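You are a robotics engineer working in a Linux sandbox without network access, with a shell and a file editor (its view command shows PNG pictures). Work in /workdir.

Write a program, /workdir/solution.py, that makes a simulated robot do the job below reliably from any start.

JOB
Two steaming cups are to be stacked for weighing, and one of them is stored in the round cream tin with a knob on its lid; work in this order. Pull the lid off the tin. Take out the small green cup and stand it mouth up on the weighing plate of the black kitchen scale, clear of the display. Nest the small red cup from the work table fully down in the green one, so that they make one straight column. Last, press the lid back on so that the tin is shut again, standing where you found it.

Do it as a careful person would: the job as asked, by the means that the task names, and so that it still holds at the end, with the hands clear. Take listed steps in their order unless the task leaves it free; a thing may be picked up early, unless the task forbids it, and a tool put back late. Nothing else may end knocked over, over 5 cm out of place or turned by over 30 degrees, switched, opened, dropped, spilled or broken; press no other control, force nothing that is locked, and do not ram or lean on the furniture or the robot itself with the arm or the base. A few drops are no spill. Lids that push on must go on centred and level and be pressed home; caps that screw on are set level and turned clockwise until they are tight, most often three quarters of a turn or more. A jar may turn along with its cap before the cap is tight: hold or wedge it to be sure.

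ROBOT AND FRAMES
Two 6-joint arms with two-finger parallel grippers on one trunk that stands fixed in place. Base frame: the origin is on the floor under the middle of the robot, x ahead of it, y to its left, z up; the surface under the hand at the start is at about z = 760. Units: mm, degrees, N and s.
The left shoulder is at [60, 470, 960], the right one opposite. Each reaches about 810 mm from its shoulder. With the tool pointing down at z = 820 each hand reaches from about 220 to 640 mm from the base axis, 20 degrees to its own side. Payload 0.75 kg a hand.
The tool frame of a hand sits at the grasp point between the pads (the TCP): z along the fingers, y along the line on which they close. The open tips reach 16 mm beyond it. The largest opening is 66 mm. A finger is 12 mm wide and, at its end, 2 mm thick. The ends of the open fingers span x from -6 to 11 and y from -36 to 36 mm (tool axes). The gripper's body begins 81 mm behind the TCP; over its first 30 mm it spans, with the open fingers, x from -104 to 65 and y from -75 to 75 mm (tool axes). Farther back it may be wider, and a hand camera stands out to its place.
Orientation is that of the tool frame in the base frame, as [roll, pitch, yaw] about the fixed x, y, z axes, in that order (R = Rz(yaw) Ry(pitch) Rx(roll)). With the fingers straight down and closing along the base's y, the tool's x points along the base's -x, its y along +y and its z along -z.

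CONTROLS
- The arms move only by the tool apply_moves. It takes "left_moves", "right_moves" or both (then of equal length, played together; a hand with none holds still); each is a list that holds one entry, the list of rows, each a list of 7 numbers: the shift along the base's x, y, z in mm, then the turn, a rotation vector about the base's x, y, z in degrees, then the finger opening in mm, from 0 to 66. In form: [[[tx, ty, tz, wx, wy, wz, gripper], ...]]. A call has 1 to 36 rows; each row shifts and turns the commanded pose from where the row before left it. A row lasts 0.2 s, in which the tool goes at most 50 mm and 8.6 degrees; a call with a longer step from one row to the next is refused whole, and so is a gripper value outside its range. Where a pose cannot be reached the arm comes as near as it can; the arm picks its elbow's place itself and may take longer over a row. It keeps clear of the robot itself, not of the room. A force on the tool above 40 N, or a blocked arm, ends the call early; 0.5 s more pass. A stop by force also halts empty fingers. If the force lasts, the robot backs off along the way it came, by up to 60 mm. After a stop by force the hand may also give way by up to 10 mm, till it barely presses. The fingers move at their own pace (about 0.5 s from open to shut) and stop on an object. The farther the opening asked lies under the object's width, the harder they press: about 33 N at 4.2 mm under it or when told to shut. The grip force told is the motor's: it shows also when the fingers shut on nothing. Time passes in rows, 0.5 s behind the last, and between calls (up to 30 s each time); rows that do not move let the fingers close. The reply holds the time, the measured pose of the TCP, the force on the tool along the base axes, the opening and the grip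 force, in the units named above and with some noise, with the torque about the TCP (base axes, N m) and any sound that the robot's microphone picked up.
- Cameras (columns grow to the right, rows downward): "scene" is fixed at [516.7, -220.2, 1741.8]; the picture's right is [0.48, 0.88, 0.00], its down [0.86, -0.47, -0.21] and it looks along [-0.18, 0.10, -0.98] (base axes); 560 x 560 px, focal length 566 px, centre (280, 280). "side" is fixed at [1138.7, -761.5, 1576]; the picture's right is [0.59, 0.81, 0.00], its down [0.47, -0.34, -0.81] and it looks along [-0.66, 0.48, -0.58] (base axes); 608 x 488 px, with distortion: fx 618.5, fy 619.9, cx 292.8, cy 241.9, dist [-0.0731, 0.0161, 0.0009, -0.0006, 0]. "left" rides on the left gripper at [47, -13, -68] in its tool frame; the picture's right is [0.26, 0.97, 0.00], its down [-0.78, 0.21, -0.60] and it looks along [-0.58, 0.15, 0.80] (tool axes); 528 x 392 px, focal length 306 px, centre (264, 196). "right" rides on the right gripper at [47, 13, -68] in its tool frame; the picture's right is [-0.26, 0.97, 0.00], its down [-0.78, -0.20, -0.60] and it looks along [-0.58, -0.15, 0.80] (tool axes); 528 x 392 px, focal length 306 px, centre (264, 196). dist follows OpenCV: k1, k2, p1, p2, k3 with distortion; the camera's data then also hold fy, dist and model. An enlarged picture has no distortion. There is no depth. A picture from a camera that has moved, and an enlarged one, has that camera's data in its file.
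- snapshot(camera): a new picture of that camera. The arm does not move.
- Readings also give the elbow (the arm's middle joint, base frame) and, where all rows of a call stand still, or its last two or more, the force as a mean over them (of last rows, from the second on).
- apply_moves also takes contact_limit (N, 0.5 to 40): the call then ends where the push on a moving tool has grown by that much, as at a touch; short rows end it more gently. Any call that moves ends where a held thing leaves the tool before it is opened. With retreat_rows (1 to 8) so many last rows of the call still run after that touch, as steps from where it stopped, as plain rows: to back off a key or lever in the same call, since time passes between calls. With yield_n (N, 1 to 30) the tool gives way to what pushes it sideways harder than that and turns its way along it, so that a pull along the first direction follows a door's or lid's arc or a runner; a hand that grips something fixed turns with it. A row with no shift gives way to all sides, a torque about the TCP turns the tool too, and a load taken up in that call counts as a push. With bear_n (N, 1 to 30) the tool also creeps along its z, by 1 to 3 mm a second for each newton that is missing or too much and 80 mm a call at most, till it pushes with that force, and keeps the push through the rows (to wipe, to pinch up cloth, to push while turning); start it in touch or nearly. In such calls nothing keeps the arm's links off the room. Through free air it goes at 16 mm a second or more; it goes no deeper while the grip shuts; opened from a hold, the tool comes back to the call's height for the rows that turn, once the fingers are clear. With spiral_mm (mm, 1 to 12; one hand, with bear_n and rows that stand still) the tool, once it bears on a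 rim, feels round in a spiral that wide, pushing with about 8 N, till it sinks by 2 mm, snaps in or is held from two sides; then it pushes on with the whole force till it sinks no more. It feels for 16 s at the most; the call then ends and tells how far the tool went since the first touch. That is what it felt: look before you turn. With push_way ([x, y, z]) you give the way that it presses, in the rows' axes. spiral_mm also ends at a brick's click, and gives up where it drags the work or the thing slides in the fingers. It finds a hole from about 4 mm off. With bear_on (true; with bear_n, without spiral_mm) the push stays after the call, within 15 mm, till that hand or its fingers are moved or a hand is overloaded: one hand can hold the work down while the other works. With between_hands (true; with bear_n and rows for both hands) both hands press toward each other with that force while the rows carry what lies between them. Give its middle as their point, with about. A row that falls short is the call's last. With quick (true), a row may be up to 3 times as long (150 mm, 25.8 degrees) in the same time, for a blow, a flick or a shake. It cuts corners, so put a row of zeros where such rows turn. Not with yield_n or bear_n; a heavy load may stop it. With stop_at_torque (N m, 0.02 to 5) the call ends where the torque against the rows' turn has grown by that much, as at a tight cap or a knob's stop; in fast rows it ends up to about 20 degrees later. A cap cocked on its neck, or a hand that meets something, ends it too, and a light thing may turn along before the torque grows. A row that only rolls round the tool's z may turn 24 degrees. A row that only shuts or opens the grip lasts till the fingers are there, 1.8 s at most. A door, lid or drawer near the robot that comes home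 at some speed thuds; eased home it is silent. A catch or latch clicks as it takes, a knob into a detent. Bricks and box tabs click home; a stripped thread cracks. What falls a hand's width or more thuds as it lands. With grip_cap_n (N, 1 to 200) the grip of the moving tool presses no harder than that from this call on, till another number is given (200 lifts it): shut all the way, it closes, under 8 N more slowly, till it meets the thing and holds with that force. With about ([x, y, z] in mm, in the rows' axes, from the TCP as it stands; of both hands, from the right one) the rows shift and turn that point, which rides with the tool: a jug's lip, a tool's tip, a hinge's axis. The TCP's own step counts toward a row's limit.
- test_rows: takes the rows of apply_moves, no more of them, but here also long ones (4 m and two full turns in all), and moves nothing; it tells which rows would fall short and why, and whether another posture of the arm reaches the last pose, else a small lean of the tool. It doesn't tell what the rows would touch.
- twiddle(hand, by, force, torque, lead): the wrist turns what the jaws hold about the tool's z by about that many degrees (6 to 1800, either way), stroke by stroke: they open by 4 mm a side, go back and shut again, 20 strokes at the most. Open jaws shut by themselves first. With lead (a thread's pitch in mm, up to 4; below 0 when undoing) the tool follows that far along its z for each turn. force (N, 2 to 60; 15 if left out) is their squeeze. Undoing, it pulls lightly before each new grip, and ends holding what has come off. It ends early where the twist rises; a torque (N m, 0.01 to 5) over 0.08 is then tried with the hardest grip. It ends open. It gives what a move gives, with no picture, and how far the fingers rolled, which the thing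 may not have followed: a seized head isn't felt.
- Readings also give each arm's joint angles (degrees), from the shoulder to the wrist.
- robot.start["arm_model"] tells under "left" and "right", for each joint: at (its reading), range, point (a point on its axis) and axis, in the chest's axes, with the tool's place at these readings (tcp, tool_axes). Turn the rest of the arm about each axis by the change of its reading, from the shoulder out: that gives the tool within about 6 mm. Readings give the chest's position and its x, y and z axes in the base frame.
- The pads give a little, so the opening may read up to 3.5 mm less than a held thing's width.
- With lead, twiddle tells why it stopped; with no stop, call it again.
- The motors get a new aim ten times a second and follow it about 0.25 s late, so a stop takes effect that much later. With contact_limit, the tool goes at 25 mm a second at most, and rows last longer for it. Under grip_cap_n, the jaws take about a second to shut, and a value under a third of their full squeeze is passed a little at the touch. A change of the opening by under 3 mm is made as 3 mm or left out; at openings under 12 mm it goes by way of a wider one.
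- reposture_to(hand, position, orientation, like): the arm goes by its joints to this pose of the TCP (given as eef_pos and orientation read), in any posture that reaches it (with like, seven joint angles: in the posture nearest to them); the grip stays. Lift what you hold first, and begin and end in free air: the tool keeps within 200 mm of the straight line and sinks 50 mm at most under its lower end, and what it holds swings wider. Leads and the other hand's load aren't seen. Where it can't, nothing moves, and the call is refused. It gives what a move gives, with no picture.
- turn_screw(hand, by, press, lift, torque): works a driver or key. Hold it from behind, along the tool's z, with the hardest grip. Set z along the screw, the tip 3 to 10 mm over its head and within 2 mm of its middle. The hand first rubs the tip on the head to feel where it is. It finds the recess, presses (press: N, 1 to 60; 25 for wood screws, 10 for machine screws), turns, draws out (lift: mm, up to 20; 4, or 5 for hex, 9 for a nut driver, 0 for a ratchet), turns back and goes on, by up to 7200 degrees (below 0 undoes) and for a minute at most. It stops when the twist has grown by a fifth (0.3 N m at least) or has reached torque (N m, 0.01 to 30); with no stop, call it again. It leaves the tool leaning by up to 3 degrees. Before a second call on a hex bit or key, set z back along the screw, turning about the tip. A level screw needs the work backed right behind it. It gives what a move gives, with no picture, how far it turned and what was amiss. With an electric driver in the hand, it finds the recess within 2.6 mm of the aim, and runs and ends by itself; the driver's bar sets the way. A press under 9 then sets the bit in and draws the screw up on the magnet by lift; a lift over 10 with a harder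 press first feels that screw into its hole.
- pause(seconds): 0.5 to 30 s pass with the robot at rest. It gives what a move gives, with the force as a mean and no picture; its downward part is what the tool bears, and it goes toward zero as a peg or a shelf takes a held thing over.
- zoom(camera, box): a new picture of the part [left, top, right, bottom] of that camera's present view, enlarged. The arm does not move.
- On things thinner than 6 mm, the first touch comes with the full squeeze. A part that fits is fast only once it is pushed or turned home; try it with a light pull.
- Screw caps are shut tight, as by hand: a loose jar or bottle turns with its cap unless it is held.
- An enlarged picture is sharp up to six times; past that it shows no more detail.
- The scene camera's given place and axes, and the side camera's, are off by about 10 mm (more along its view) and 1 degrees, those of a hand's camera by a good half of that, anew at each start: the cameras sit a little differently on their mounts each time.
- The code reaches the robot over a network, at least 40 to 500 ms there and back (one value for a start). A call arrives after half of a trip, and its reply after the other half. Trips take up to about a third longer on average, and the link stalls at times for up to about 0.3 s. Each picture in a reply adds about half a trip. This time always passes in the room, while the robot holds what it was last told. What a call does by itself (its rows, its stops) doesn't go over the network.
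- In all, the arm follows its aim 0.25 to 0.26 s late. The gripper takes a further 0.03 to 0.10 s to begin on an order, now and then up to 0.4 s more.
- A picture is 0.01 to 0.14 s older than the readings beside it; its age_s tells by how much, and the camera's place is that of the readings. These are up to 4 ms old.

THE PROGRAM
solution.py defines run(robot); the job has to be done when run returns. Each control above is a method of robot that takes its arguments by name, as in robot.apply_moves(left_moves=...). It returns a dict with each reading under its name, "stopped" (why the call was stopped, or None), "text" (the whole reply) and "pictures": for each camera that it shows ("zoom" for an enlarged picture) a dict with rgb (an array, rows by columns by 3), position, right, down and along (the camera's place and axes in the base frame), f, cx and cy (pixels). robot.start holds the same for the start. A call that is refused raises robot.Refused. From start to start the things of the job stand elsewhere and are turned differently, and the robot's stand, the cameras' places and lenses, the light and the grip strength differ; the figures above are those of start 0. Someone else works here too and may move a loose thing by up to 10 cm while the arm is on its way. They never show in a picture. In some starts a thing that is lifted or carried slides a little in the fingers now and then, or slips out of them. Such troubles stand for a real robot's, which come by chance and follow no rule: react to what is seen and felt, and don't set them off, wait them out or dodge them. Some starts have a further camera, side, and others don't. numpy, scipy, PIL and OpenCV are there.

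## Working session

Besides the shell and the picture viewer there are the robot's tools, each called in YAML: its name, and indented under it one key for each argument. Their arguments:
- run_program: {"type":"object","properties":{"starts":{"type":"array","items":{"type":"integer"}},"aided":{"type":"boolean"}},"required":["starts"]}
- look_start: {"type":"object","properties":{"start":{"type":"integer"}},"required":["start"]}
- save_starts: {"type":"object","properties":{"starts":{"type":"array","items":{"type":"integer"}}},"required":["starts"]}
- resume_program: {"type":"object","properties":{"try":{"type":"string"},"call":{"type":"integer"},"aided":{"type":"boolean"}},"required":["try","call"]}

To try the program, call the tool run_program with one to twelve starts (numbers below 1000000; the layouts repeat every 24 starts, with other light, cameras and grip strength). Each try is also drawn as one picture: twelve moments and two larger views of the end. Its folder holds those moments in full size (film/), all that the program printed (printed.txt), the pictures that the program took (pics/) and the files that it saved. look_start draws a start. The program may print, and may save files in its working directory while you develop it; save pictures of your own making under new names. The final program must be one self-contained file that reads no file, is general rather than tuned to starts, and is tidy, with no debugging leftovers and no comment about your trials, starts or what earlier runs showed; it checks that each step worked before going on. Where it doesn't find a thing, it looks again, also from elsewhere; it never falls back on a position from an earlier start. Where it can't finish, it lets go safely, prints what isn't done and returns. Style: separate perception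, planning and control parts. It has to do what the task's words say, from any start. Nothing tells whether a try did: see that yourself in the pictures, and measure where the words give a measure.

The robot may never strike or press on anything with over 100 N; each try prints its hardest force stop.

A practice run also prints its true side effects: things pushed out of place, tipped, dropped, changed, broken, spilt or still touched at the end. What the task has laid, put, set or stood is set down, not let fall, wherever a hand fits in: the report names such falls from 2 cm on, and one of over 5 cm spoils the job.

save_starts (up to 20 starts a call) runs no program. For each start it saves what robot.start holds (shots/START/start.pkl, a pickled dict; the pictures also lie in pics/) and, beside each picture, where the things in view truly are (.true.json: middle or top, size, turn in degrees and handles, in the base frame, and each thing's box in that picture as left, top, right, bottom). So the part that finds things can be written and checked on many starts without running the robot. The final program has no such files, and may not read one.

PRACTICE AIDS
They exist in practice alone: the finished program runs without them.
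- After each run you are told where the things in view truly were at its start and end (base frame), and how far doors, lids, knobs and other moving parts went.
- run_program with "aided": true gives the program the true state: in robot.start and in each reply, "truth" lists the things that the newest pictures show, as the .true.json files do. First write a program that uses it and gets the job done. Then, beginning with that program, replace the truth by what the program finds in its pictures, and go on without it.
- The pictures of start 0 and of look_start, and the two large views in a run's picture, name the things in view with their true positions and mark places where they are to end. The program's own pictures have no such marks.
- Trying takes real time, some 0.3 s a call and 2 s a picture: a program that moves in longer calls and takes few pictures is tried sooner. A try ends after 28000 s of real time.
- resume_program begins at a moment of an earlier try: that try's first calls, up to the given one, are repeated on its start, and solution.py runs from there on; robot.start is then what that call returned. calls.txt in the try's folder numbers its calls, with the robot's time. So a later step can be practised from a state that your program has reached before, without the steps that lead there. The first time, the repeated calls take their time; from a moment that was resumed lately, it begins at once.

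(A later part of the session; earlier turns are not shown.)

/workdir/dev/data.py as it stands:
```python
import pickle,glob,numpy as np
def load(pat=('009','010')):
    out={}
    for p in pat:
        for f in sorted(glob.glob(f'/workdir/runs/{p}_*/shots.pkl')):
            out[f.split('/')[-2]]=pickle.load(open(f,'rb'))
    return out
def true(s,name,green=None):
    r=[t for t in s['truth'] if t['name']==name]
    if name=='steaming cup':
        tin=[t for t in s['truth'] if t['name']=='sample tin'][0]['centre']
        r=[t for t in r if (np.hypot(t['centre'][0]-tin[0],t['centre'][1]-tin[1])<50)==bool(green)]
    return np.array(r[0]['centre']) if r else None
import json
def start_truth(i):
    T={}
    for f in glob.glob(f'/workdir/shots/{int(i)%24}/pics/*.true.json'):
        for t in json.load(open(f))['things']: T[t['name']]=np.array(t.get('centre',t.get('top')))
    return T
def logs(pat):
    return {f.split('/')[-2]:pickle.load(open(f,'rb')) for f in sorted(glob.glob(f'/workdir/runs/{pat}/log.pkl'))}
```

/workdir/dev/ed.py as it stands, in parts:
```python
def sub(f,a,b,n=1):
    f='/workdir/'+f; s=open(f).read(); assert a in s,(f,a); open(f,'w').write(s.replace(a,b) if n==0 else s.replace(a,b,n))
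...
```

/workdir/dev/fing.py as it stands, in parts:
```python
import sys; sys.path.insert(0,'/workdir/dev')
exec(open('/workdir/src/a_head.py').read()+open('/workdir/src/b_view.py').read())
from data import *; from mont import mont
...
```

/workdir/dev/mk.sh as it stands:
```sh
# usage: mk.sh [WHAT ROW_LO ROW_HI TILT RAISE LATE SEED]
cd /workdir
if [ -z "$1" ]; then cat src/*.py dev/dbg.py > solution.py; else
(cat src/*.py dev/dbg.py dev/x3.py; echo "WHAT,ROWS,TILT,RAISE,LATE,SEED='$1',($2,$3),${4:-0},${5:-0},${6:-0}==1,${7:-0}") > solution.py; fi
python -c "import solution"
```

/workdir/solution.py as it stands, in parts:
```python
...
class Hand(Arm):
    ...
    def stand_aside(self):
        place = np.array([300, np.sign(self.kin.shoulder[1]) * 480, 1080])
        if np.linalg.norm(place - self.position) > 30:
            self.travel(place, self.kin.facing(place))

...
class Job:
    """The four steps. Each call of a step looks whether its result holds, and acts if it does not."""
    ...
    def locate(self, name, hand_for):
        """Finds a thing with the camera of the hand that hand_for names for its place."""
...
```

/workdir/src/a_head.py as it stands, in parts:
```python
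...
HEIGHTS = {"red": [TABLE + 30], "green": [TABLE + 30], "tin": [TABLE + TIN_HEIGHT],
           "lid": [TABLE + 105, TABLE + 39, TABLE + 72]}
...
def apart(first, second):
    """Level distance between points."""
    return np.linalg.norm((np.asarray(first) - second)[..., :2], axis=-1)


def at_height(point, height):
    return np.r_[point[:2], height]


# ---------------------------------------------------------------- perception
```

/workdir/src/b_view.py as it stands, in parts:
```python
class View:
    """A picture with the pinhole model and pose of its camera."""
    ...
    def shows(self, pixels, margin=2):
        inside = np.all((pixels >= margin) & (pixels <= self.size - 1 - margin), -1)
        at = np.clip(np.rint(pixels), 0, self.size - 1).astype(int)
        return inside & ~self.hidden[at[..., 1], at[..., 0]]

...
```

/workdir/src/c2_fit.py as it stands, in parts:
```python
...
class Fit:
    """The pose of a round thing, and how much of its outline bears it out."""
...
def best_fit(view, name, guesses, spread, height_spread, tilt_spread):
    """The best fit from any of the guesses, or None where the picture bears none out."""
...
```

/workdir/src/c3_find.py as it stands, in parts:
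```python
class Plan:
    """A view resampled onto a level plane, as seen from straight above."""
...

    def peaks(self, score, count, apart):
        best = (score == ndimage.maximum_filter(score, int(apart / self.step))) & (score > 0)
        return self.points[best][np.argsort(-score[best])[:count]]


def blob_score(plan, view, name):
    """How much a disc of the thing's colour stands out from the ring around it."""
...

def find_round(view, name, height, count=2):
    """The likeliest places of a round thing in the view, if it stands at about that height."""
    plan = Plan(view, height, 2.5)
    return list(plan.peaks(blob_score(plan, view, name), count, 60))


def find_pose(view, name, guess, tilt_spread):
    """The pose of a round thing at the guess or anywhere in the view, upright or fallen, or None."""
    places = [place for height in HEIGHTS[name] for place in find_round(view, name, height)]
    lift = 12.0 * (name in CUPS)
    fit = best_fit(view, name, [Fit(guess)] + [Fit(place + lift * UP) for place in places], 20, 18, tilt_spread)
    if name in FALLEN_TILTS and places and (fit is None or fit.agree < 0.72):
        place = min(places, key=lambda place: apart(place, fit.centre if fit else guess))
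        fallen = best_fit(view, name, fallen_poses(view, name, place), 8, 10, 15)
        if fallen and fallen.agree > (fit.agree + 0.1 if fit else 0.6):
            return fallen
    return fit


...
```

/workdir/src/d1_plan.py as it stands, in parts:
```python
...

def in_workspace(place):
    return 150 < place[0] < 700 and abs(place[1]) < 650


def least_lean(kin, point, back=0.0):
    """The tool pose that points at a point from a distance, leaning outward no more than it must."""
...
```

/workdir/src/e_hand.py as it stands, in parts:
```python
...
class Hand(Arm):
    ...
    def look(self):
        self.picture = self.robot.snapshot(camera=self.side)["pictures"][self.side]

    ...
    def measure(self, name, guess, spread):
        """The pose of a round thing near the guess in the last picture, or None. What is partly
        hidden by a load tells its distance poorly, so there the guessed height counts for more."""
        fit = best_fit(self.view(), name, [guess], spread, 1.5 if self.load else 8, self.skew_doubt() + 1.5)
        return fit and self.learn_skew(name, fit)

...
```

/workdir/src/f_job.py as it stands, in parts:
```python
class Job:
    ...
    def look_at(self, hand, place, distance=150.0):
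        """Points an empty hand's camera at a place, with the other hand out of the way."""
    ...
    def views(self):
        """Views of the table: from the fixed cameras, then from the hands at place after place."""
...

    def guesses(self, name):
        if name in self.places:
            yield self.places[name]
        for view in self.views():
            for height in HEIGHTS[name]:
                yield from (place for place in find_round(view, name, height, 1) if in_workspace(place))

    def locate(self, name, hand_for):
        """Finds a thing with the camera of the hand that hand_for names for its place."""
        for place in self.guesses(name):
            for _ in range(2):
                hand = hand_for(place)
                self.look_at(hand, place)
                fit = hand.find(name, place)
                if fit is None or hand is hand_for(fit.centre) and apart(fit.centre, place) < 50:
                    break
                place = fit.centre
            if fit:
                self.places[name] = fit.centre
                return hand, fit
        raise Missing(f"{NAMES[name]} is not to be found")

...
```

```bash
cd /workdir/dev; python -c "
import json
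print(json.dumps(json.load(open('../shots/203/pics/000_scene.true.json')))[:1800])"
cat > t31.py <<'E'
from common import *
import pickle,os
def truth(i):
    T={}
    for f in glob.glob(f'/workdir/shots/{i}/pics/*.true.json'):
        for t in json.load(open(f))['things']:
            T[(t['name'],tuple(np.round(t.get('centre',t.get('top')))))]=np.array(t.get('centre',t.get('top')))
    return T
ids=sorted(int(x) for x in os.listdir('/workdir/shots'))
ids.sort(key=lambda i:(i%24,i))
for i in ids:
    S=pickle.load(open(f'/workdir/shots/{i}/start.pkl','rb')); T=truth(i)
    tin=[v for k,v in T.items() if k[0]=='sample tin']
    red=[v for k,v in T.items() if k[0]=='steaming cup' and (not tin or apart(v,tin[0])>60)]
    out=[]
    for cam in ('scene','side'):
        if cam not in S['pictures']: continue
        v=View(S['pictures'][cam])
        for name,h,tr in (('red',790,red),('green',790,[]),('lid',865,tin)):
            plan=Plan(v,h,2.5); s=blob_score(plan,v,name)
            best=(s==ndimage.maximum_filter(s,24))&(s>0)
            c=sorted(zip(s[best],map(tuple,plan.points[best])),reverse=True)
            c=[(a,p) for a,p in c if 150<p[0]<700 and abs(p[1])<650]
            txt=' '.join(('*%.2f'%a if tr and apart(p,tr[0])<45 else '%.2f@%d,%d'%(a,p[0],p[1])) for a,p in c[:3])
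            if txt or name!='green': out.append(f'{cam[:2]}:{name[0]} {txt}')
    print(i%24,i,' | '.join(out))
E
python t31.py
```

```text
{"time_s": 0.0, "things": [{"name": "sample tin", "centre": [411.0, -160.0, 800.0], "size": [126.0, 126.0, 80.0], "yaw": -90.0, "tilt": 0, "foot_top_z": [760.0, 840.0], "box": [125, 385, 197, 460]}, {"name": "kitchen scale pan", "top": [429.0, 40.0, 778.0], "size": [146.0, 140.0], "yaw": -90.0}, {"name": "steaming cup", "centre": [354.0, 194.0, 775.0], "size": [61.0, 61.0, 29.0], "yaw": 66.0, "tilt": 0, "foot_top_z": [760.0, 789.0], "box": [406, 362, 455, 410]}, {"name": "lid", "centre": [411.0, -160.0, 848.0], "size": [132.0, 132.0, 44.0], "yaw": -90.0, "tilt": 0, "foot_top_z": [826.0, 870.0], "handles": [[411.0, -160.0, 865.0]], "box": [80, 344, 192, 456]}, {"name": "kitchen scale", "centre": [411.0, 40.0, 769.0], "size": [170.0, 220.0, 18.0], "yaw": -90.0, "tilt": 0, "foot_top_z": [760.0, 778.0], "box": [228, 333, 372, 520]}, {"name": "kitchen scale tare button", "centre": [325.0, -15.0, 779.0], "handles": [[325.0, -15.0, 781.0]], "moves": "slides", "axis": [0.0, 0.0, -1.0], "now": -0.0, "shut_open": [0.0, 2.0], "box": [260, 344, 274, 358]}, {"name": "raw noodle nest", "centre": [367.0, 455.0, 769.0], "corners": [[395.0, 431.0, 769.0], [390.0, 484.0, 768.0], [335.0, 474.0, 767.0], [348.0, 424.0, 769.0]], "top_z": 772.0}]}
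0 0 sc:r *0.34 | sc:l *0.14 | si:r *0.27 | si:l *0.05
0 216 sc:r *0.33 | sc:l *0.15 | si:r *0.36 | si:l *0.06
0 240 sc:r *0.28 | sc:l *0.10 | si:r *0.24 | si:l *0.10
1 1 sc:r *0.35 | sc:l *0.11 | si:r *0.39 | si:l *0.07
1 217 sc:r *0.35 | sc:l *0.14 | si:r *0.39 | si:l *0.07
1 241 sc:r *0.33 | sc:l *0.15 | si:r *0.37 | si:l *0.11
2 2 sc:r *0.36 | sc:l *0.13 | si:r *0.40 | si:l *0.01
2 218 sc:r *0.33 | sc:l *0.13 | si:r *0.37 | si:l *0.09
2 242 sc:r *0.34 | sc:l *0.11 | si:r *0.38 | si:l *0.08
3 3 sc:r *0.25 | sc:l *0.14 | si:r *0.27 | si:l *0.04
3 219 sc:r *0.20 | sc:l *0.10 | si:r *0.24 | si:l *0.08
3 243 sc:r *0.22 | sc:l *0.15 0.12@690,-190 | si:r *0.23 | si:l *0.08
4 4 sc:r *0.33 | sc:l *0.15 | si:r *0.38 | si:l *0.10
4 220 sc:r *0.32 | sc:l *0.12 | si:r *0.29 | si:l *0.03
4 244 sc:r *0.22 | sc:l *0.14 | si:r *0.32 | si:l *0.06
5 5 sc:r *0.32 | sc:l *0.14 | si:r *0.18 | si:l *0.04
5 221 sc:r  | sc:l *0.15 0.11@430,232 | si:r *0.35 | si:l *0.06
5 245 sc:r *0.29 | sc:l *0.13 | si:r *0.27 | si:l *0.04
6 6 sc:r *0.21 | sc:l *0.15 | si:r *0.27 | si:l *0.14
6 222 sc:r *0.26 | sc:l *0.08 | si:r *0.24 | si:l *0.04
6 246 sc:r *0.24 | sc:l *0.15 | si:r *0.28 | si:l *0.04
7 7 sc:r *0.24 | sc:l *0.09 0.04@352,527 | si:r *0.22 | si:l *0.10
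7 223 sc:r *0.22 | sc:l *0.15 | si:r *0.25 | si:l *0.04
7 247 sc:r *0.22 | sc:l *0.12 | si:r *0.30 | si:l *0.05
8 8 sc:r *0.30 | sc:l *0.15 0.07@357,505 | si:r *0.25 | si:l *0.08 0.01@407,482
8 200 sc:r *0.30 | sc:l *0.07 | si:r *0.25 | si:l *0.02
8 224 sc:r *0.32 | sc:l *0.09 | si:r *0.22 | si:l *0.01
8 248 sc:r *0.29 | sc:l *0.10 | si:r *0.29 | si:l *0.03
9 9 sc:r *0.20 | sc:l 0.16@435,512 *0.09 | si:r *0.26 | si:l *0.12
9 201 sc:r *0.27 | sc:l *0.15 | si:r *0.28 | si:l *0.06
9 225 sc:r *0.22 | sc:l *0.14 | si:r *0.28 | si:l *0.06
9 249 sc:r *0.25 | sc:l *0.16 | si:r *0.23 | si:l *0.07
10 10 sc:r *0.20 | sc:l *0.14 0.02@360,590 | si:r *0.27 | si:l *0.03
10 202 sc:r *0.23 | sc:l *0.14 | si:r *0.19 | si:l *0.10
10 226 sc:r *0.19 | sc:l *0.15 | si:r *0.25 | si:l *0.08
10 250 sc:r *0.13 | sc:l *0.07 0.04@362,572 | si:r *0.18 | si:l *0.09
11 11 sc:r *0.24 | sc:l *0.13 | si:r *0.25 | si:l *0.10
11 203 sc:r *0.26 | sc:l *0.14 | si:r *0.20 0.01@265,-637 | si:l *0.08 0.01@447,452
11 227 sc:r *0.25 | sc:l *0.14 | si:r *0.24 | si:l *0.08
11 251 sc:r *0.28 | sc:l *0.15 | si:r *0.26 | si:l *0.06
12 12 sc:r *0.23 | sc:l *0.15 | si:r *0.24 | si:l *0.04
12 204 sc:r *0.29 | sc:l *0.15 | si:r *0.27 | si:l *0.05
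12 228 sc:r *0.26 | sc:l *0.15 | si:r *0.17 | si:l *0.02
12 252 sc:r *0.27 | sc:l *0.11 | si:r *0.19 | si:l *0.05
13 13 sc:r *0.27 0.04@267,-275 | sc:l *0.14 | si:r *0.25 | si:l *0.09
13 205 sc:r *0.24 | sc:l *0.15 | si:r *0.21 | si:l *0.03
13 229 sc:r *0.28 | sc:l *0.12 | si:r *0.26 | si:l *0.10
13 253 sc:r *0.25 0.04@225,-332 | sc:l *0.14 | si:r *0.23 | si:l *0.07
14 14 sc:r *0.15 | sc:l *0.15 | si:r *0.21 | si:l *0.10
14 206 sc:r *0.30 | sc:l *0.12 | si:r *0.28 | si:l 0.06@482,-292
14 230 sc:r *0.18 | sc:l *0.15 | si:r *0.26 | si:l *0.04
14 254 sc:r *0.30 | sc:l *0.15 | si:r *0.24 | si:l *0.07
15 15 sc:r *0.29 | sc:l 0.15@477,-375 | si:r *0.29 | si:l *0.07
15 207 sc:r *0.25 | sc:l *0.15 | si:r *0.24 | si:l *0.07
15 231 sc:r *0.27 | sc:l *0.10 | si:r *0.24 | si:l *0.08
15 255 sc:r *0.25 | sc:l *0.14 | si:r *0.18 | si:l *0.07
16 16 sc:r *0.36 | sc:l *0.15 | si:r *0.33 | si:l *0.03
16 208 sc:r *0.35 | sc:l *0.11 | si:r *0.36 | si:l *0.13
16 232 sc:r *0.36 | sc:l *0.14 | si:r *0.35 | si:l *0.03
16 256 sc:r *0.33 | sc:l *0.13 | si:r *0.39 | si:l *0.10
17 17 sc:r *0.29 | sc:l *0.15 | si:r *0.28 | si:l *0.08
17 209 sc:r *0.01 | sc:l *0.15 | si:r *0.27 | si:l *0.05
17 233 sc:r *0.24 | sc:l *0.14 | si:r *0.30 | si:l *0.08
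17 257 sc:r *0.25 | sc:l *0.12 | si:r *0.28 | si:l *0.11
18 18 sc:r *0.28 | sc:l *0.12 | si:r *0.21 | si:l *0.10
18 210 sc:r *0.24 | sc:l *0.15 | si:r *0.21 | si:l *0.10
18 234 sc:r *0.25 | sc:l *0.08 | si:r *0.20 | si:l *0.05
18 258 sc:r *0.25 | sc:l *0.13 | si:r *0.27 | si:l *0.06
19 19 sc:r *0.30 | sc:l *0.15 | si:r *0.30 | si:l *0.09
19 211 sc:r *0.29 | sc:l *0.13 0.05@402,445 | si:r *0.30 | si:l *0.09 0.01@437,455
19 235 sc:r *0.33 | sc:l *0.14 | si:r *0.26 | si:l *0.07
19 259 sc:r *0.37 | sc:l *0.15 | si:r *0.26 | si:l *0.04
20 20 sc:r *0.32 | sc:l *0.15 | si:r *0.40 | si:l *0.04
20 212 sc:r *0.32 | sc:l *0.15 | si:r *0.38 | si:l *0.04
20 236 sc:r *0.34 | sc:l *0.11 | si:r *0.38 | si:l *0.03
21 21 sc:r *0.15 0.04@187,-192 | sc:l *0.11 | si:r *0.17 | si:l *0.13
21 213 sc:r *0.26 0.02@205,-255 | sc:l *0.15 | si:r *0.29 0.08@320,-50 | si:l *0.11
21 237 sc:r *0.25 | sc:l *0.07 | si:r *0.29 | si:l *0.07
22 22 sc:r *0.28 | sc:l *0.15 | si:r *0.21 | si:l *0.12
22 214 sc:r *0.23 | sc:l *0.13 0.02@365,362 | si:r *0.21 | si:l *0.12
22 238 sc:r *0.22 | sc:l 0.16@627,-425 *0.15 | si:r *0.20 | si:l *0.11
23 23 sc:r *0.35 | sc:l *0.07 | si:r *0.37 | si:l *0.07
23 215 sc:r *0.34 | sc:l *0.14 | si:r *0.37 | si:l *0.07
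23 239 sc:r *0.34 | sc:l *0.14 | si:r *0.35 | si:l *0.12
```

```bash
cd /workdir; cat dev/ed.py; cat > /tmp/e1.py <<'E'
import sys; sys.path.insert(0,'/workdir/dev')
from ed import *
sub('c3_find.py','''    def peaks(self, score, count, apart):
        best = (score == ndimage.maximum_filter(score, int(apart / self.step))) & (score > 0)
        return self.points[best][np.argsort(-score[best])[:count]]
''','''    def peaks(self, score, spacing):
        """The points where a score is positive and has a peak, the best first."""
        best = (score == ndimage.maximum_filter(score, int(spacing / self.step))) & (score > 0)
        return self.points[best][np.argsort(-score[best])]
''')
sub('c3_find.py','''def find_round(view, name, height, count=2):
    """The likeliest places of a round thing in the view, if it stands at about that height."""
    plan = Plan(view, height, 2.5)
    return list(plan.peaks(blob_score(plan, view, name), count, 60))
''','''def find_round(view, name, height):
    """The likeliest places of a round thing within the arms' reach, if it stands at about that height."""
    plan = Plan(view, height, 2.5)
    return [place for place in plan.peaks(blob_score(plan, view, name), 60) if in_workspace(place)][:3]
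''')
sub('c3_find.py','''    places = [place for height in HEIGHTS[name] for place in find_round(view, name, height)]
''','''    fit = best_fit(view, name, [Fit(guess)], 20, 18, tilt_spread)
    if fit and fit.agree > 0.85:
        return fit
    places = [place for height in HEIGHTS[name] for place in find_round(view, name, height)]
''')
sub('d1_plan.py','''def in_workspace(place):
    return 150 < place[0] < 700 and abs(place[1]) < 650


''','')
sub('a_head.py','''    return np.r_[point[:2], height]
''','''    return np.r_[point[:2], height]


def in_workspace(place):
    return 150 < place[0] < 700 and abs(place[1]) < 650
''')
sub('f_job.py','''    def guesses(self, name):
        if name in self.places:
            yield self.places[name]
        for view in self.views():
            for height in HEIGHTS[name]:
                yield from (place for place in find_round(view, name, height, 1) if in_workspace(place))
''','''    def guesses(self, name):
        """Where to look for a thing: where it was last, then wherever something like it shows."""
        tried = [self.places[name]] if name in self.places else []
        yield from tried
        for view in self.views():
            for height in HEIGHTS[name]:
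                for place in find_round(view, name, height):
                    if all(apart(place, earlier) > 30 for earlier in tried):
                        tried.append(place)
                        yield place

    def is_genuine(self, hand, name, fit):
        """Checks a find at a new place: a look-alike of another size seems to rise or sink as the camera draws back."""
        if fit.tilt > 8 or name in self.places and apart(fit.centre, self.places[name]) < 50:
            return True
        self.look_at(hand, fit.centre, 240)
        hand.look()
        again = hand.measure(name, fit, 18)
        return again is not None and abs(again.centre[2] - fit.centre[2]) < 12
''')
sub('f_job.py','''            if fit:
                self.places[name] = fit.centre
''','''            if fit and self.is_genuine(hand, name, fit):
                self.places[name] = fit.centre
''')
E
python /tmp/e1.py; grep -n "find_round(" src/*; sh dev/mk.sh
```

```text
def sub(f,a,b,n=1):
    f='/workdir/'+f; s=open(f).read(); assert a in s,(f,a); open(f,'w').write(s.replace(a,b) if n==0 else s.replace(a,b,n))
def between(f,a,b,new):
    f='/workdir/'+f; s=open(f).read(); i=s.index(a); j=s.index(b,i+1) if b else len(s); open(f,'w').write(s[:i]+new+s[j:])
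src/c3_find.py:52:def find_round(view, name, height, count=2):
src/c3_find.py:60:    places = [place for height in HEIGHTS[name] for place in find_round(view, name, height)]
src/f_job.py:53:                yield from (place for place in find_round(view, name, height, 1) if in_workspace(place))
src/f_job.py:84:                seen = [place for place in find_round(view, name, cup[2]) if apart(place, cup) < 55]Traceback (most recent call last):
  File "/tmp/e1.py", line 3, in <module>
    sub('c3_find.py','''    def peaks(self, score, count, apart):
    ~~~^^^^^^^^^^^^^^^^^^^^^^^^^^^^^^^^^^^^^^^^^^^^^^^^^^^^^^^^^^
            best = (score == ndimage.maximum_filter(score, int(apart / self.step))) & (score > 0)
            ^^^^^^^^^^^^^^^^^^^^^^^^^^^^^^^^^^^^^^^^^^^^^^^^^^^^^^^^^^^^^^^^^^^^^^^^^^^^^^^^^^^^^
    ...<4 lines>...
            return self.points[best][np.argsort(-score[best])]
            ^^^^^^^^^^^^^^^^^^^^^^^^^^^^^^^^^^^^^^^^^^^^^^^^^^
    ''')
    ^^^^
  File "/workdir/dev/ed.py", line 2, in sub
    f='/workdir/'+f; s=open(f).read(); assert a in s,(f,a); open(f,'w').write(s.replace(a,b) if n==0 else s.replace(a,b,n))
                       ~~~~^^^
FileNotFoundError: [Errno 2] No such file or directory: '/workdir/c3_find.py'
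```

```bash
cd /workdir; sed -i "s#^sub('#sub('src/#" /tmp/e1.py; python /tmp/e1.py; grep -n "find_round(" src/*; sh dev/mk.sh
```

```text
src/c3_find.py:53:def find_round(view, name, height):
src/c3_find.py:64:    places = [place for height in HEIGHTS[name] for place in find_round(view, name, height)]
src/f_job.py:54:                for place in find_round(view, name, height):
src/f_job.py:97:                seen = [place for place in find_round(view, name, cup[2]) if apart(place, cup) < 55]
```

run_program:
  starts: [51,221,209,238,243,9,54,55,56,57,58,59]
  aided: true

```text
start 51: the program ran to its end; ended at 242 s after 173 calls; force stops 0; side effects: none; picture: runs/038_start51/film.png
truly, at the start (base frame, mm): sample tin middle [338.0, -110.0, 800.0], turned -90.0 degrees; kitchen scale pan top [356.0, 90.0, 778.0], turned -90.0 degrees; steaming cup middle [314.0, 236.0, 775.0], turned 65.0 degrees; lid middle [338.0, -110.0, 848.0], turned -90.0 degrees; kitchen scale middle [338.0, 90.0, 769.0], turned -90.0 degrees; kitchen scale tare button middle [252.0, 35.0, 779.0], slid to -0.0 (shut 0.0, open 2.0)
truly, at the end (base frame, mm): sample tin middle [340.0, -107.0, 800.0], turned -91.0 degrees; steaming cup middle [369.0, 84.0, 793.0], turned -133.0 degrees; kitchen scale pan top [356.0, 90.0, 778.0], turned -90.0 degrees; steaming cup middle [369.0, 83.0, 804.0], turned 60.0 degrees; cup top [369.0, 84.0, 782.0], turned -133.0 degrees; raw noodle nest middle [317.0, 505.0, 769.0]; noodle press barrel middle [405.0, 605.0, 799.0], turned -127.0 degrees; raw noodle nest middle [257.0, 563.0, 769.0]; die cap middle [370.0, 632.0, 797.0], turned -127.0 degrees; noodle press plunger middle [440.0, 578.0, 800.0], turned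 -127.0 degrees; mesh steaming mat middle [355.0, 606.0, 767.0], its own corners [[271.0, 757.0, 774.0], [219.0, 494.0, 774.0], [490.0, 512.0, 765.0], [494.0, 744.0, 773.0]], 100% lying open; bamboo tray middle [376.0, 599.0, 765.0], turned -57.0 degrees; raw noodle nest middle [351.0, 627.0, 768.0]; raw noodle nest middle [273.0, 664.0, 769.0]; raw noodle nest middle [340.0, 722.0, 770.0]; raw noodle nest middle [433.0, 721.0, 770.0]
truly, parts that move: kitchen scale tare button slides from 0 (shut) to 2 (open) mm: -0 at the start, -0 to -0 on the way, -0 at the end; dial turns from 0 (shut) to 355 (open) degrees: 0 at the start, 0 to 0 on the way, 0 at the end
The job is done.

start 221: the program ran to its end; ended at 242 s after 184 calls; force stops 0; side effects: none; picture: runs/038_start221/film.png
truly, at the start (base frame, mm): sample tin middle [450.0, -126.0, 800.0], turned -90.0 degrees; kitchen scale pan top [468.0, 74.0, 778.0], turned -90.0 degrees; steaming cup middle [432.0, 214.0, 775.0], turned 150.0 degrees; lid middle [450.0, -126.0, 848.0], turned -90.0 degrees; kitchen scale tare button middle [364.0, 19.0, 779.0], slid to -0.0 (shut 0.0, open 2.0); kitchen scale middle [450.0, 74.0, 769.0], turned -90.0 degrees; raw noodle nest middle [317.0, 455.0, 769.0]
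truly, at the end (base frame, mm): sample tin middle [452.0, -126.0, 800.0], turned -90.0 degrees; steaming cup middle [465.0, 68.0, 793.0], turned -141.0 degrees; kitchen scale pan top [468.0, 74.0, 778.0], turned -90.0 degrees; steaming cup middle [465.0, 68.0, 804.0], turned -177.0 degrees; cup top [465.0, 68.0, 782.0], turned -141.0 degrees; noodle press barrel middle [405.0, 555.0, 799.0], turned -127.0 degrees; raw noodle nest middle [317.0, 455.0, 769.0]; noodle press plunger middle [439.0, 528.0, 800.0], turned -127.0 degrees; mesh steaming mat middle [355.0, 556.0, 767.0], its own corners [[271.0, 707.0, 774.0], [219.0, 444.0, 774.0], [489.0, 462.0, 765.0], [493.0, 694.0, 773.0]], 100% lying open; bamboo tray middle [376.0, 549.0, 765.0], turned -57.0 degrees
truly, parts that move: kitchen scale tare button slides from 0 (shut) to 2 (open) mm: -0 at the start, -0 to -0 on the way, -0 at the end; dial turns from 0 (shut) to 355 (open) degrees: 0 at the start, 0 to 0 on the way, 0 at the end
The job is done.

start 209: the program ran to its end; ended at 234 s after 166 calls; force stops 0; side effects: none; picture: runs/038_start209/film.png
truly, at the start (base frame, mm): sample tin middle [450.0, -274.0, 800.0], turned -90.0 degrees; kitchen scale pan top [468.0, -74.0, 778.0], turned -90.0 degrees; steaming cup middle [430.0, 112.0, 775.0], turned 28.0 degrees; lid middle [450.0, -274.0, 848.0], turned -90.0 degrees; kitchen scale middle [450.0, -74.0, 769.0], turned -90.0 degrees; kitchen scale tare button middle [364.0, -129.0, 779.0], slid to -0.0 (shut 0.0, open 2.0)
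truly, at the end (base frame, mm): sample tin middle [451.0, -273.0, 800.0], turned -90.0 degrees; steaming cup middle [472.0, -78.0, 793.0], turned -79.0 degrees; kitchen scale pan top [468.0, -74.0, 778.0], turned -90.0 degrees; steaming cup middle [471.0, -78.0, 804.0], turned -29.0 degrees; cup top [472.0, -78.0, 782.0], turned -79.0 degrees; raw noodle nest middle [317.0, 455.0, 769.0]; noodle press barrel middle [405.0, 555.0, 799.0], turned -127.0 degrees; raw noodle nest middle [257.0, 513.0, 769.0]; noodle press plunger middle [440.0, 528.0, 800.0], turned -127.0 degrees; mesh steaming mat middle [355.0, 556.0, 767.0], its own corners [[271.0, 707.0, 774.0], [219.0, 444.0, 774.0], [490.0, 462.0, 765.0], [494.0, 694.0, 773.0]], 100% lying open; bamboo tray middle [376.0, 549.0, 765.0], turned -57.0 degrees; lid middle [451.0, -273.0, 848.0], turned -90.0 degrees
truly, parts that move: kitchen scale tare button slides from 0 (shut) to 2 (open) mm: -0 at the start, -0 to -0 on the way, -0 at the end; dial turns from 0 (shut) to 355 (open) degrees: 0 at the start, 0 to 0 on the way, 0 at the end
The job is done.

start 238: the program ran to its end; ended at 238 s after 170 calls; force stops 0; side effects: none; picture: runs/038_start238/film.png
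truly, at the start (base frame, mm): sample tin middle [331.0, -360.0, 800.0], turned -90.0 degrees; kitchen scale pan top [349.0, -160.0, 778.0], turned -90.0 degrees; steaming cup middle [284.0, -23.0, 775.0], turned -89.0 degrees; lid middle [331.0, -360.0, 848.0], turned -90.0 degrees; kitchen scale middle [331.0, -160.0, 769.0], turned -90.0 degrees; kitchen scale tare button middle [245.0, -215.0, 779.0], slid to -0.0 (shut 0.0, open 2.0); raw noodle nest middle [317.0, 255.0, 769.0]; raw noodle nest middle [257.0, 313.0, 769.0]; noodle press plunger middle [439.0, 328.0, 800.0], turned -127.0 degrees; noodle press barrel middle [405.0, 355.0, 799.0], turned -127.0 degrees
truly, at the end (base frame, mm): sample tin middle [333.0, -359.0, 800.0], turned -90.0 degrees; steaming cup middle [352.0, -158.0, 793.0], turned -51.0 degrees; kitchen scale pan top [349.0, -160.0, 778.0], turned -90.0 degrees; steaming cup middle [352.0, -159.0, 805.0], turned -114.0 degrees; cup top [352.0, -158.0, 782.0], turned -51.0 degrees; lid middle [333.0, -359.0, 848.0], turned -90.0 degrees; die cap middle [370.0, 382.0, 797.0], turned -127.0 degrees; raw noodle nest middle [340.0, 472.0, 770.0]; raw noodle nest middle [273.0, 414.0, 769.0]; raw noodle nest middle [351.0, 377.0, 768.0]; raw noodle nest middle [432.0, 471.0, 770.0]; noodle press barrel middle [405.0, 355.0, 799.0], turned -127.0 degrees; mesh steaming mat middle [355.0, 356.0, 767.0], its own corners [[271.0, 507.0, 774.0], [219.0, 244.0, 774.0], [489.0, 262.0, 765.0], [493.0, 494.0, 773.0]], 100% lying open; bamboo tray middle [376.0, 349.0, 765.0], turned -57.0 degrees; raw noodle nest middle [257.0, 313.0, 769.0]; noodle press plunger middle [439.0, 328.0, 800.0], turned -127.0 degrees
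truly, parts that move: kitchen scale tare button slides from 0 (shut) to 2 (open) mm: -0 at the start, -0 to -0 on the way, -0 at the end; dial turns from 0 (shut) to 355 (open) degrees: 0 at the start, 0 to 0 on the way, 0 at the end
The job is done.

start 243: the program ran to its end; ended at 259 s after 178 calls; force stops 0; side effects: none; picture: runs/038_start243/film.png
truly, at the start (base frame, mm): sample tin middle [338.0, -110.0, 800.0], turned -90.0 degrees; kitchen scale pan top [356.0, 90.0, 778.0], turned -90.0 degrees; steaming cup middle [314.0, 236.0, 775.0], turned 65.0 degrees; kitchen scale middle [338.0, 90.0, 769.0], turned -90.0 degrees; lid middle [338.0, -110.0, 848.0], turned -90.0 degrees; kitchen scale tare button middle [252.0, 35.0, 779.0], slid to -0.0 (shut 0.0, open 2.0); raw noodle nest middle [317.0, 505.0, 769.0]; oil brush middle [750.0, 190.0, 766.0], turned -82.0 degrees; noodle press plunger middle [440.0, 578.0, 800.0], turned -127.0 degrees
truly, at the end (base frame, mm): sample tin middle [343.0, -110.0, 800.0], turned -91.0 degrees; steaming cup middle [368.0, 83.0, 793.0], turned -10.0 degrees; kitchen scale pan top [356.0, 90.0, 778.0], turned -90.0 degrees; steaming cup middle [368.0, 84.0, 805.0], turned 60.0 degrees; cup top [368.0, 83.0, 782.0], turned -10.0 degrees; raw noodle nest middle [317.0, 505.0, 769.0]; noodle press barrel middle [405.0, 605.0, 799.0], turned -127.0 degrees; raw noodle nest middle [257.0, 563.0, 769.0]; die cap middle [370.0, 632.0, 797.0], turned -127.0 degrees; noodle press plunger middle [440.0, 578.0, 800.0], turned -127.0 degrees; mesh steaming mat middle [355.0, 606.0, 767.0], its own corners [[271.0, 757.0, 774.0], [219.0, 494.0, 774.0], [490.0, 512.0, 765.0], [494.0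, 744.0, 773.0]], 100% lying open; bamboo tray middle [376.0, 599.0, 765.0], turned -57.0 degrees; raw noodle nest middle [351.0, 627.0, 768.0]; raw noodle nest middle [273.0, 664.0, 769.0]; raw noodle nest middle [340.0, 722.0, 770.0]; raw noodle nest middle [433.0, 721.0, 770.0]
truly, parts that move: kitchen scale tare button slides from 0 (shut) to 2 (open) mm: -0 at the start, -0 to -0 on the way, -0 at the end; dial turns from 0 (shut) to 355 (open) degrees: 0 at the start, 0 to 0 on the way, 0 at the end
The job is done.

start 9: the program ran to its end; ended at 256 s after 178 calls; force stops 0; side effects: none; picture: runs/038_start9/film.png
truly, at the start (base frame, mm): sample tin middle [328.0, -160.0, 800.0], turned -90.0 degrees; kitchen scale pan top [346.0, 40.0, 778.0], turned -90.0 degrees; steaming cup middle [315.0, 175.0, 775.0], turned 99.0 degrees; lid middle [328.0, -160.0, 848.0], turned -90.0 degrees; kitchen scale middle [328.0, 40.0, 769.0], turned -90.0 degrees; kitchen scale tare button middle [242.0, -15.0, 779.0], slid to -0.0 (shut 0.0, open 2.0); dial middle [718.0, -270.0, 808.0], turned to 0.0 degrees (shut 0.0, open 355.0); kitchen timer middle [718.0, -270.0, 777.0], turned -90.0 degrees
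truly, at the end (base frame, mm): sample tin middle [328.0, -158.0, 800.0], turned -90.0 degrees; steaming cup middle [359.0, 33.0, 793.0], turned -62.0 degrees; kitchen scale pan top [346.0, 40.0, 778.0], turned -90.0 degrees; steaming cup middle [359.0, 32.0, 805.0], turned 97.0 degrees; cup top [359.0, 33.0, 782.0], turned -62.0 degrees; raw noodle nest middle [307.0, 513.0, 769.0]; die cap middle [420.0, 582.0, 797.0], turned -127.0 degrees; raw noodle nest middle [367.0, 455.0, 769.0]; noodle press barrel middle [455.0, 555.0, 799.0], turned -127.0 degrees; raw noodle nest middle [401.0, 577.0, 768.0]; mesh steaming mat middle [405.0, 556.0, 767.0], its own corners [[321.0, 707.0, 774.0], [269.0, 444.0, 774.0], [540.0, 462.0, 765.0], [544.0, 694.0, 773.0]], 100% lying open; bamboo tray middle [426.0, 549.0, 765.0], turned -57.0 degrees; noodle press plunger middle [490.0, 528.0, 800.0], turned -127.0 degrees; lid middle [328.0, -158.0, 848.0], turned -91.0 degrees
truly, parts that move: kitchen scale tare button slides from 0 (shut) to 2 (open) mm: -0 at the start, -0 to -0 on the way, -0 at the end; dial turns from 0 (shut) to 355 (open) degrees: 0 at the start, 0 to 0 on the way, 0 at the end
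The job is done.

start 54: the program ran to its end; ended at 222 s after 171 calls; force stops 0; side effects: none; picture: runs/038_start54/film.png
truly, at the start (base frame, mm): sample tin middle [378.0, -110.0, 800.0], turned -90.0 degrees; kitchen scale pan top [396.0, 90.0, 778.0], turned -90.0 degrees; steaming cup middle [257.0, 229.0, 775.0], turned -152.0 degrees; lid middle [378.0, -110.0, 848.0], turned -90.0 degrees; kitchen scale middle [378.0, 90.0, 769.0], turned -90.0 degrees; kitchen scale tare button middle [292.0, 35.0, 779.0], slid to -0.0 (shut 0.0, open 2.0)
truly, at the end (base frame, mm): sample tin middle [379.0, -109.0, 800.0], turned -90.0 degrees; steaming cup middle [404.0, 94.0, 793.0], turned -30.0 degrees; kitchen scale pan top [396.0, 90.0, 778.0], turned -90.0 degrees; steaming cup middle [404.0, 94.0, 804.0], turned -156.0 degrees; cup top [404.0, 94.0, 782.0], turned -30.0 degrees; raw noodle nest middle [317.0, 505.0, 769.0]; noodle press barrel middle [405.0, 605.0, 799.0], turned -127.0 degrees; raw noodle nest middle [257.0, 563.0, 769.0]; die cap middle [370.0, 632.0, 797.0], turned -127.0 degrees; noodle press plunger middle [439.0, 578.0, 800.0], turned -127.0 degrees; mesh steaming mat middle [355.0, 606.0, 767.0], its own corners [[271.0, 757.0, 774.0], [219.0, 494.0, 774.0], [489.0, 512.0, 765.0], [493.0, 744.0, 773.0]], 100% lying open; bamboo tray middle [376.0, 599.0, 765.0], turned -57.0 degrees; raw noodle nest middle [351.0, 627.0, 768.0]; raw noodle nest middle [273.0, 664.0, 769.0]; raw noodle nest middle [340.0, 722.0, 770.0]; raw noodle nest middle [432.0, 721.0, 770.0]
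truly, parts that move: kitchen scale tare button slides from 0 (shut) to 2 (open) mm: -0 at the start, -0 to -0 on the way, -0 at the end; dial turns from 0 (shut) to 355 (open) degrees: 0 at the start, 0 to 0 on the way, 0 at the end
The job is done.

start 55: the program ran to its end; ended at 252 s after 175 calls; force stops 0; side effects: none; picture: runs/038_start55/film.png
truly, at the start (base frame, mm): sample tin middle [420.0, -160.0, 800.0], turned -90.0 degrees; kitchen scale pan top [438.0, 40.0, 778.0], turned -90.0 degrees; steaming cup middle [261.0, 182.0, 775.0], turned 37.0 degrees; kitchen scale middle [420.0, 40.0, 769.0], turned -90.0 degrees; kitchen scale tare button middle [334.0, -15.0, 779.0], slid to -0.0 (shut 0.0, open 2.0); lid middle [420.0, -160.0, 848.0], turned -90.0 degrees; raw noodle nest middle [317.0, 455.0, 769.0]
truly, at the end (base frame, mm): sample tin middle [420.0, -160.0, 800.0], turned -90.0 degrees; steaming cup middle [437.0, 37.0, 793.0], turned -97.0 degrees; kitchen scale pan top [438.0, 40.0, 778.0], turned -90.0 degrees; steaming cup middle [437.0, 37.0, 804.0], turned 92.0 degrees; cup top [437.0, 37.0, 782.0], turned -97.0 degrees; die cap middle [370.0, 582.0, 797.0], turned -127.0 degrees; noodle press barrel middle [405.0, 555.0, 799.0], turned -127.0 degrees; raw noodle nest middle [317.0, 455.0, 769.0]; raw noodle nest middle [257.0, 513.0, 769.0]; noodle press plunger middle [440.0, 528.0, 800.0], turned -127.0 degrees; raw noodle nest middle [351.0, 577.0, 768.0]; mesh steaming mat middle [355.0, 556.0, 767.0], its own corners [[271.0, 707.0, 774.0], [219.0, 444.0, 774.0], [490.0, 462.0, 765.0], [494.0, 694.0, 773.0]], 100% lying open; bamboo tray middle [376.0, 549.0, 765.0], turned -57.0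 degrees; raw noodle nest middle [273.0, 614.0, 769.0]; raw noodle nest middle [340.0, 672.0, 770.0]; raw noodle nest middle [433.0, 671.0, 770.0]
truly, parts that move: kitchen scale tare button slides from 0 (shut) to 2 (open) mm: -0 at the start, -0 to -0 on the way, -0 at the end
The job is done.

start 56: the program ran to its end; ended at 338 s after 237 calls; force stops 0; side effects: none; picture: runs/038_start56/film.png
truly, at the start (base frame, mm): sample tin middle [450.0, -277.0, 800.0], turned -90.0 degrees; kitchen scale pan top [468.0, -77.0, 778.0], turned -90.0 degrees; steaming cup middle [502.0, 91.0, 775.0], turned 150.0 degrees; lid middle [450.0, -277.0, 848.0], turned -90.0 degrees; kitchen scale tare button middle [364.0, -132.0, 779.0], slid to -0.0 (shut 0.0, open 2.0); kitchen scale middle [450.0, -77.0, 769.0], turned -90.0 degrees
truly, at the end (base frame, mm): sample tin middle [452.0, -274.0, 800.0], turned -91.0 degrees; steaming cup middle [464.0, -79.0, 793.0], turned -60.0 degrees; kitchen scale pan top [468.0, -77.0, 778.0], turned -90.0 degrees; steaming cup middle [465.0, -79.0, 804.0], turned 85.0 degrees; cup top [464.0, -79.0, 782.0], turned -60.0 degrees; die cap middle [370.0, 582.0, 797.0], turned -127.0 degrees; noodle press barrel middle [405.0, 555.0, 799.0], turned -127.0 degrees; raw noodle nest middle [317.0, 455.0, 769.0]; raw noodle nest middle [257.0, 513.0, 769.0]; noodle press plunger middle [440.0, 528.0, 800.0], turned -127.0 degrees; raw noodle nest middle [351.0, 577.0, 768.0]; mesh steaming mat middle [355.0, 556.0, 767.0], its own corners [[271.0, 707.0, 774.0], [219.0, 444.0, 774.0], [490.0, 462.0, 765.0], [494.0, 694.0, 773.0]], 100% lying open; bamboo tray middle [376.0, 549.0, 765.0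], turned -57.0 degrees; lid middle [452.0, -274.0, 848.0], turned -71.0 degrees; raw noodle nest middle [340.0, 672.0, 770.0]; raw noodle nest middle [433.0, 671.0, 770.0]
truly, parts that move: kitchen scale tare button slides from 0 (shut) to 2 (open) mm: -0 at the start, -0 to -0 on the way, -0 at the end
stopped in row 6 (right hand): the held thing left the tool; the commanded pose i | The job is done.

start 57: the program ran to its end; ended at 238 s after 192 calls; force stops 0; side effects: none; picture: runs/038_start57/film.png
truly, at the start (base frame, mm): sample tin middle [328.0, -160.0, 800.0], turned -90.0 degrees; kitchen scale pan top [346.0, 40.0, 778.0], turned -90.0 degrees; steaming cup middle [315.0, 175.0, 775.0], turned 99.0 degrees; kitchen scale middle [328.0, 40.0, 769.0], turned -90.0 degrees; lid middle [328.0, -160.0, 848.0], turned -90.0 degrees; kitchen scale tare button middle [242.0, -15.0, 779.0], slid to -0.0 (shut 0.0, open 2.0); raw noodle nest middle [367.0, 455.0, 769.0]
truly, at the end (base frame, mm): sample tin middle [328.0, -160.0, 800.0], turned -90.0 degrees; steaming cup middle [353.0, 46.0, 793.0], turned -73.0 degrees; kitchen scale pan top [346.0, 40.0, 778.0], turned -90.0 degrees; steaming cup middle [353.0, 46.0, 804.0], turned 99.0 degrees; cup top [353.0, 46.0, 782.0], turned -73.0 degrees; raw noodle nest middle [307.0, 513.0, 769.0]; raw noodle nest middle [367.0, 455.0, 769.0]; noodle press barrel middle [455.0, 555.0, 799.0], turned -127.0 degrees; raw noodle nest middle [401.0, 577.0, 768.0]; mesh steaming mat middle [405.0, 556.0, 767.0], its own corners [[321.0, 707.0, 774.0], [269.0, 444.0, 774.0], [540.0, 462.0, 765.0], [544.0, 694.0, 773.0]], 100% lying open; bamboo tray middle [426.0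, 549.0, 765.0], turned -57.0 degrees; noodle press plunger middle [490.0, 528.0, 800.0], turned -127.0 degrees; lid middle [328.0, -160.0, 848.0], turned -92.0 degrees
truly, parts that move: kitchen scale tare button slides from 0 (shut) to 2 (open) mm: -0 at the start, -0 to -0 on the way, -0 at the end; dial turns from 0 (shut) to 355 (open) degrees: 0 at the start, 0 to 0 on the way, 0 at the end
the red cup is not where it was seen | The job is done.

start 58: the program ran to its end; ended at 245 s after 176 calls; force stops 0; side effects: none; picture: runs/038_start58/film.png
truly, at the start (base frame, mm): sample tin middle [450.0, -294.0, 800.0], turned -90.0 degrees; kitchen scale pan top [468.0, -94.0, 778.0], turned -90.0 degrees; steaming cup middle [318.0, 148.0, 775.0], turned 56.0 degrees; lid middle [450.0, -294.0, 848.0], turned -90.0 degrees; kitchen scale middle [450.0, -94.0, 769.0], turned -90.0 degrees; kitchen scale tare button middle [364.0, -149.0, 779.0], slid to -0.0 (shut 0.0, open 2.0)
truly, at the end (base frame, mm): sample tin middle [453.0, -291.0, 800.0], turned -90.0 degrees; steaming cup middle [476.0, -92.0, 793.0], turned -75.0 degrees; kitchen scale pan top [468.0, -94.0, 778.0], turned -90.0 degrees; steaming cup middle [476.0, -92.0, 804.0], turned -17.0 degrees; cup top [476.0, -92.0, 782.0], turned -75.0 degrees; raw noodle nest middle [317.0, 505.0, 769.0]; noodle press barrel middle [405.0, 605.0, 799.0], turned -127.0 degrees; raw noodle nest middle [257.0, 563.0, 769.0]; die cap middle [370.0, 632.0, 797.0], turned -127.0 degrees; noodle press plunger middle [440.0, 578.0, 800.0], turned -127.0 degrees; lid middle [453.0, -291.0, 848.0], turned -91.0 degrees; mesh steaming mat middle [355.0, 606.0, 767.0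], its own corners [[271.0, 757.0, 774.0], [219.0, 494.0, 774.0], [490.0, 512.0, 765.0], [494.0, 744.0, 773.0]], 100% lying open; bamboo tray middle [376.0, 599.0, 765.0], turned -57.0 degrees; raw noodle nest middle [351.0, 627.0, 768.0]; raw noodle nest middle [273.0, 664.0, 769.0]; raw noodle nest middle [340.0, 722.0, 770.0]
truly, parts that move: kitchen scale tare button slides from 0 (shut) to 2 (open) mm: -0 at the start, -0 to -0 on the way, -0 at the end; dial turns from 0 (shut) to 355 (open) degrees: 0 at the start, 0 to 0 on the way, 0 at the end
The job is done.

start 59: the program ran to its end; ended at 264 s after 180 calls; force stops 0; side effects: none; picture: runs/038_start59/film.png
truly, at the start (base frame, mm): sample tin middle [411.0, -160.0, 800.0], turned -90.0 degrees; kitchen scale pan top [429.0, 40.0, 778.0], turned -90.0 degrees; steaming cup middle [354.0, 194.0, 775.0], turned 66.0 degrees; lid middle [411.0, -160.0, 848.0], turned -90.0 degrees; kitchen scale middle [411.0, 40.0, 769.0], turned -90.0 degrees; kitchen scale tare button middle [325.0, -15.0, 779.0], slid to -0.0 (shut 0.0, open 2.0); raw noodle nest middle [367.0, 455.0, 769.0]; dial middle [801.0, -270.0, 808.0], turned to 0.0 degrees (shut 0.0, open 355.0); kitchen timer middle [801.0, -270.0, 777.0], turned -90.0 degrees; raw noodle nest middle [307.0, 513.0, 769.0]
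truly, at the end (base frame, mm): sample tin middle [412.0, -159.0, 800.0], turned -90.0 degrees; steaming cup middle [427.0, 44.0, 793.0], turned -23.0 degrees; kitchen scale pan top [429.0, 40.0, 778.0], turned -90.0 degrees; steaming cup middle [427.0, 44.0, 804.0], turned 103.0 degrees; cup top [427.0, 44.0, 782.0], turned -23.0 degrees; raw noodle nest middle [307.0, 513.0, 769.0]; raw noodle nest middle [367.0, 455.0, 769.0]; die cap middle [420.0, 582.0, 797.0], turned -127.0 degrees; noodle press barrel middle [455.0, 555.0, 799.0], turned -127.0 degrees; raw noodle nest middle [323.0, 614.0, 769.0]; raw noodle nest middle [401.0, 577.0, 768.0]; mesh steaming mat middle [405.0, 556.0, 767.0], its own corners [[321.0, 707.0, 774.0], [269.0, 444.0, 774.0], [539.0, 462.0, 765.0], [543.0, 694.0, 773.0]], 100% lying open; bamboo tray middle [426.0, 549.0, 765.0], turned -57.0 degrees; noodle press plunger middle [489.0, 528.0, 800.0], turned -127.0 degrees; lid middle [412.0, -159.0, 848.0], turned -89.0 degrees
truly, parts that move: kitchen scale tare button slides from 0 (shut) to 2 (open) mm: -0 at the start, -0 to -0 on the way, -0 at the end; dial turns from 0 (shut) to 355 (open) degrees: 0 at the start, 0 to 0 on the way, 0 at the end
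The job is done.
```

```bash
cd /workdir; cat > dev/x4.py <<'E'

def in_workspace(place): return 150 < place[0] < 790 and abs(place[1]) < 650
def _run(robot):
    job=Job(robot)
    t=[t for t in robot.start['truth'] if t['name']=='dial']
    for hand in job.hands: hand.stand_aside()
    _g=job.guesses
    def g(name):
        yield np.array([720.,-262,790])
        yield from _g(name)
    job.guesses=g
    job.locate('red',job.nearest_hand)
E
cat src/*.py dev/dbg.py dev/x4.py > solution.py
```

```text
(no output)
```

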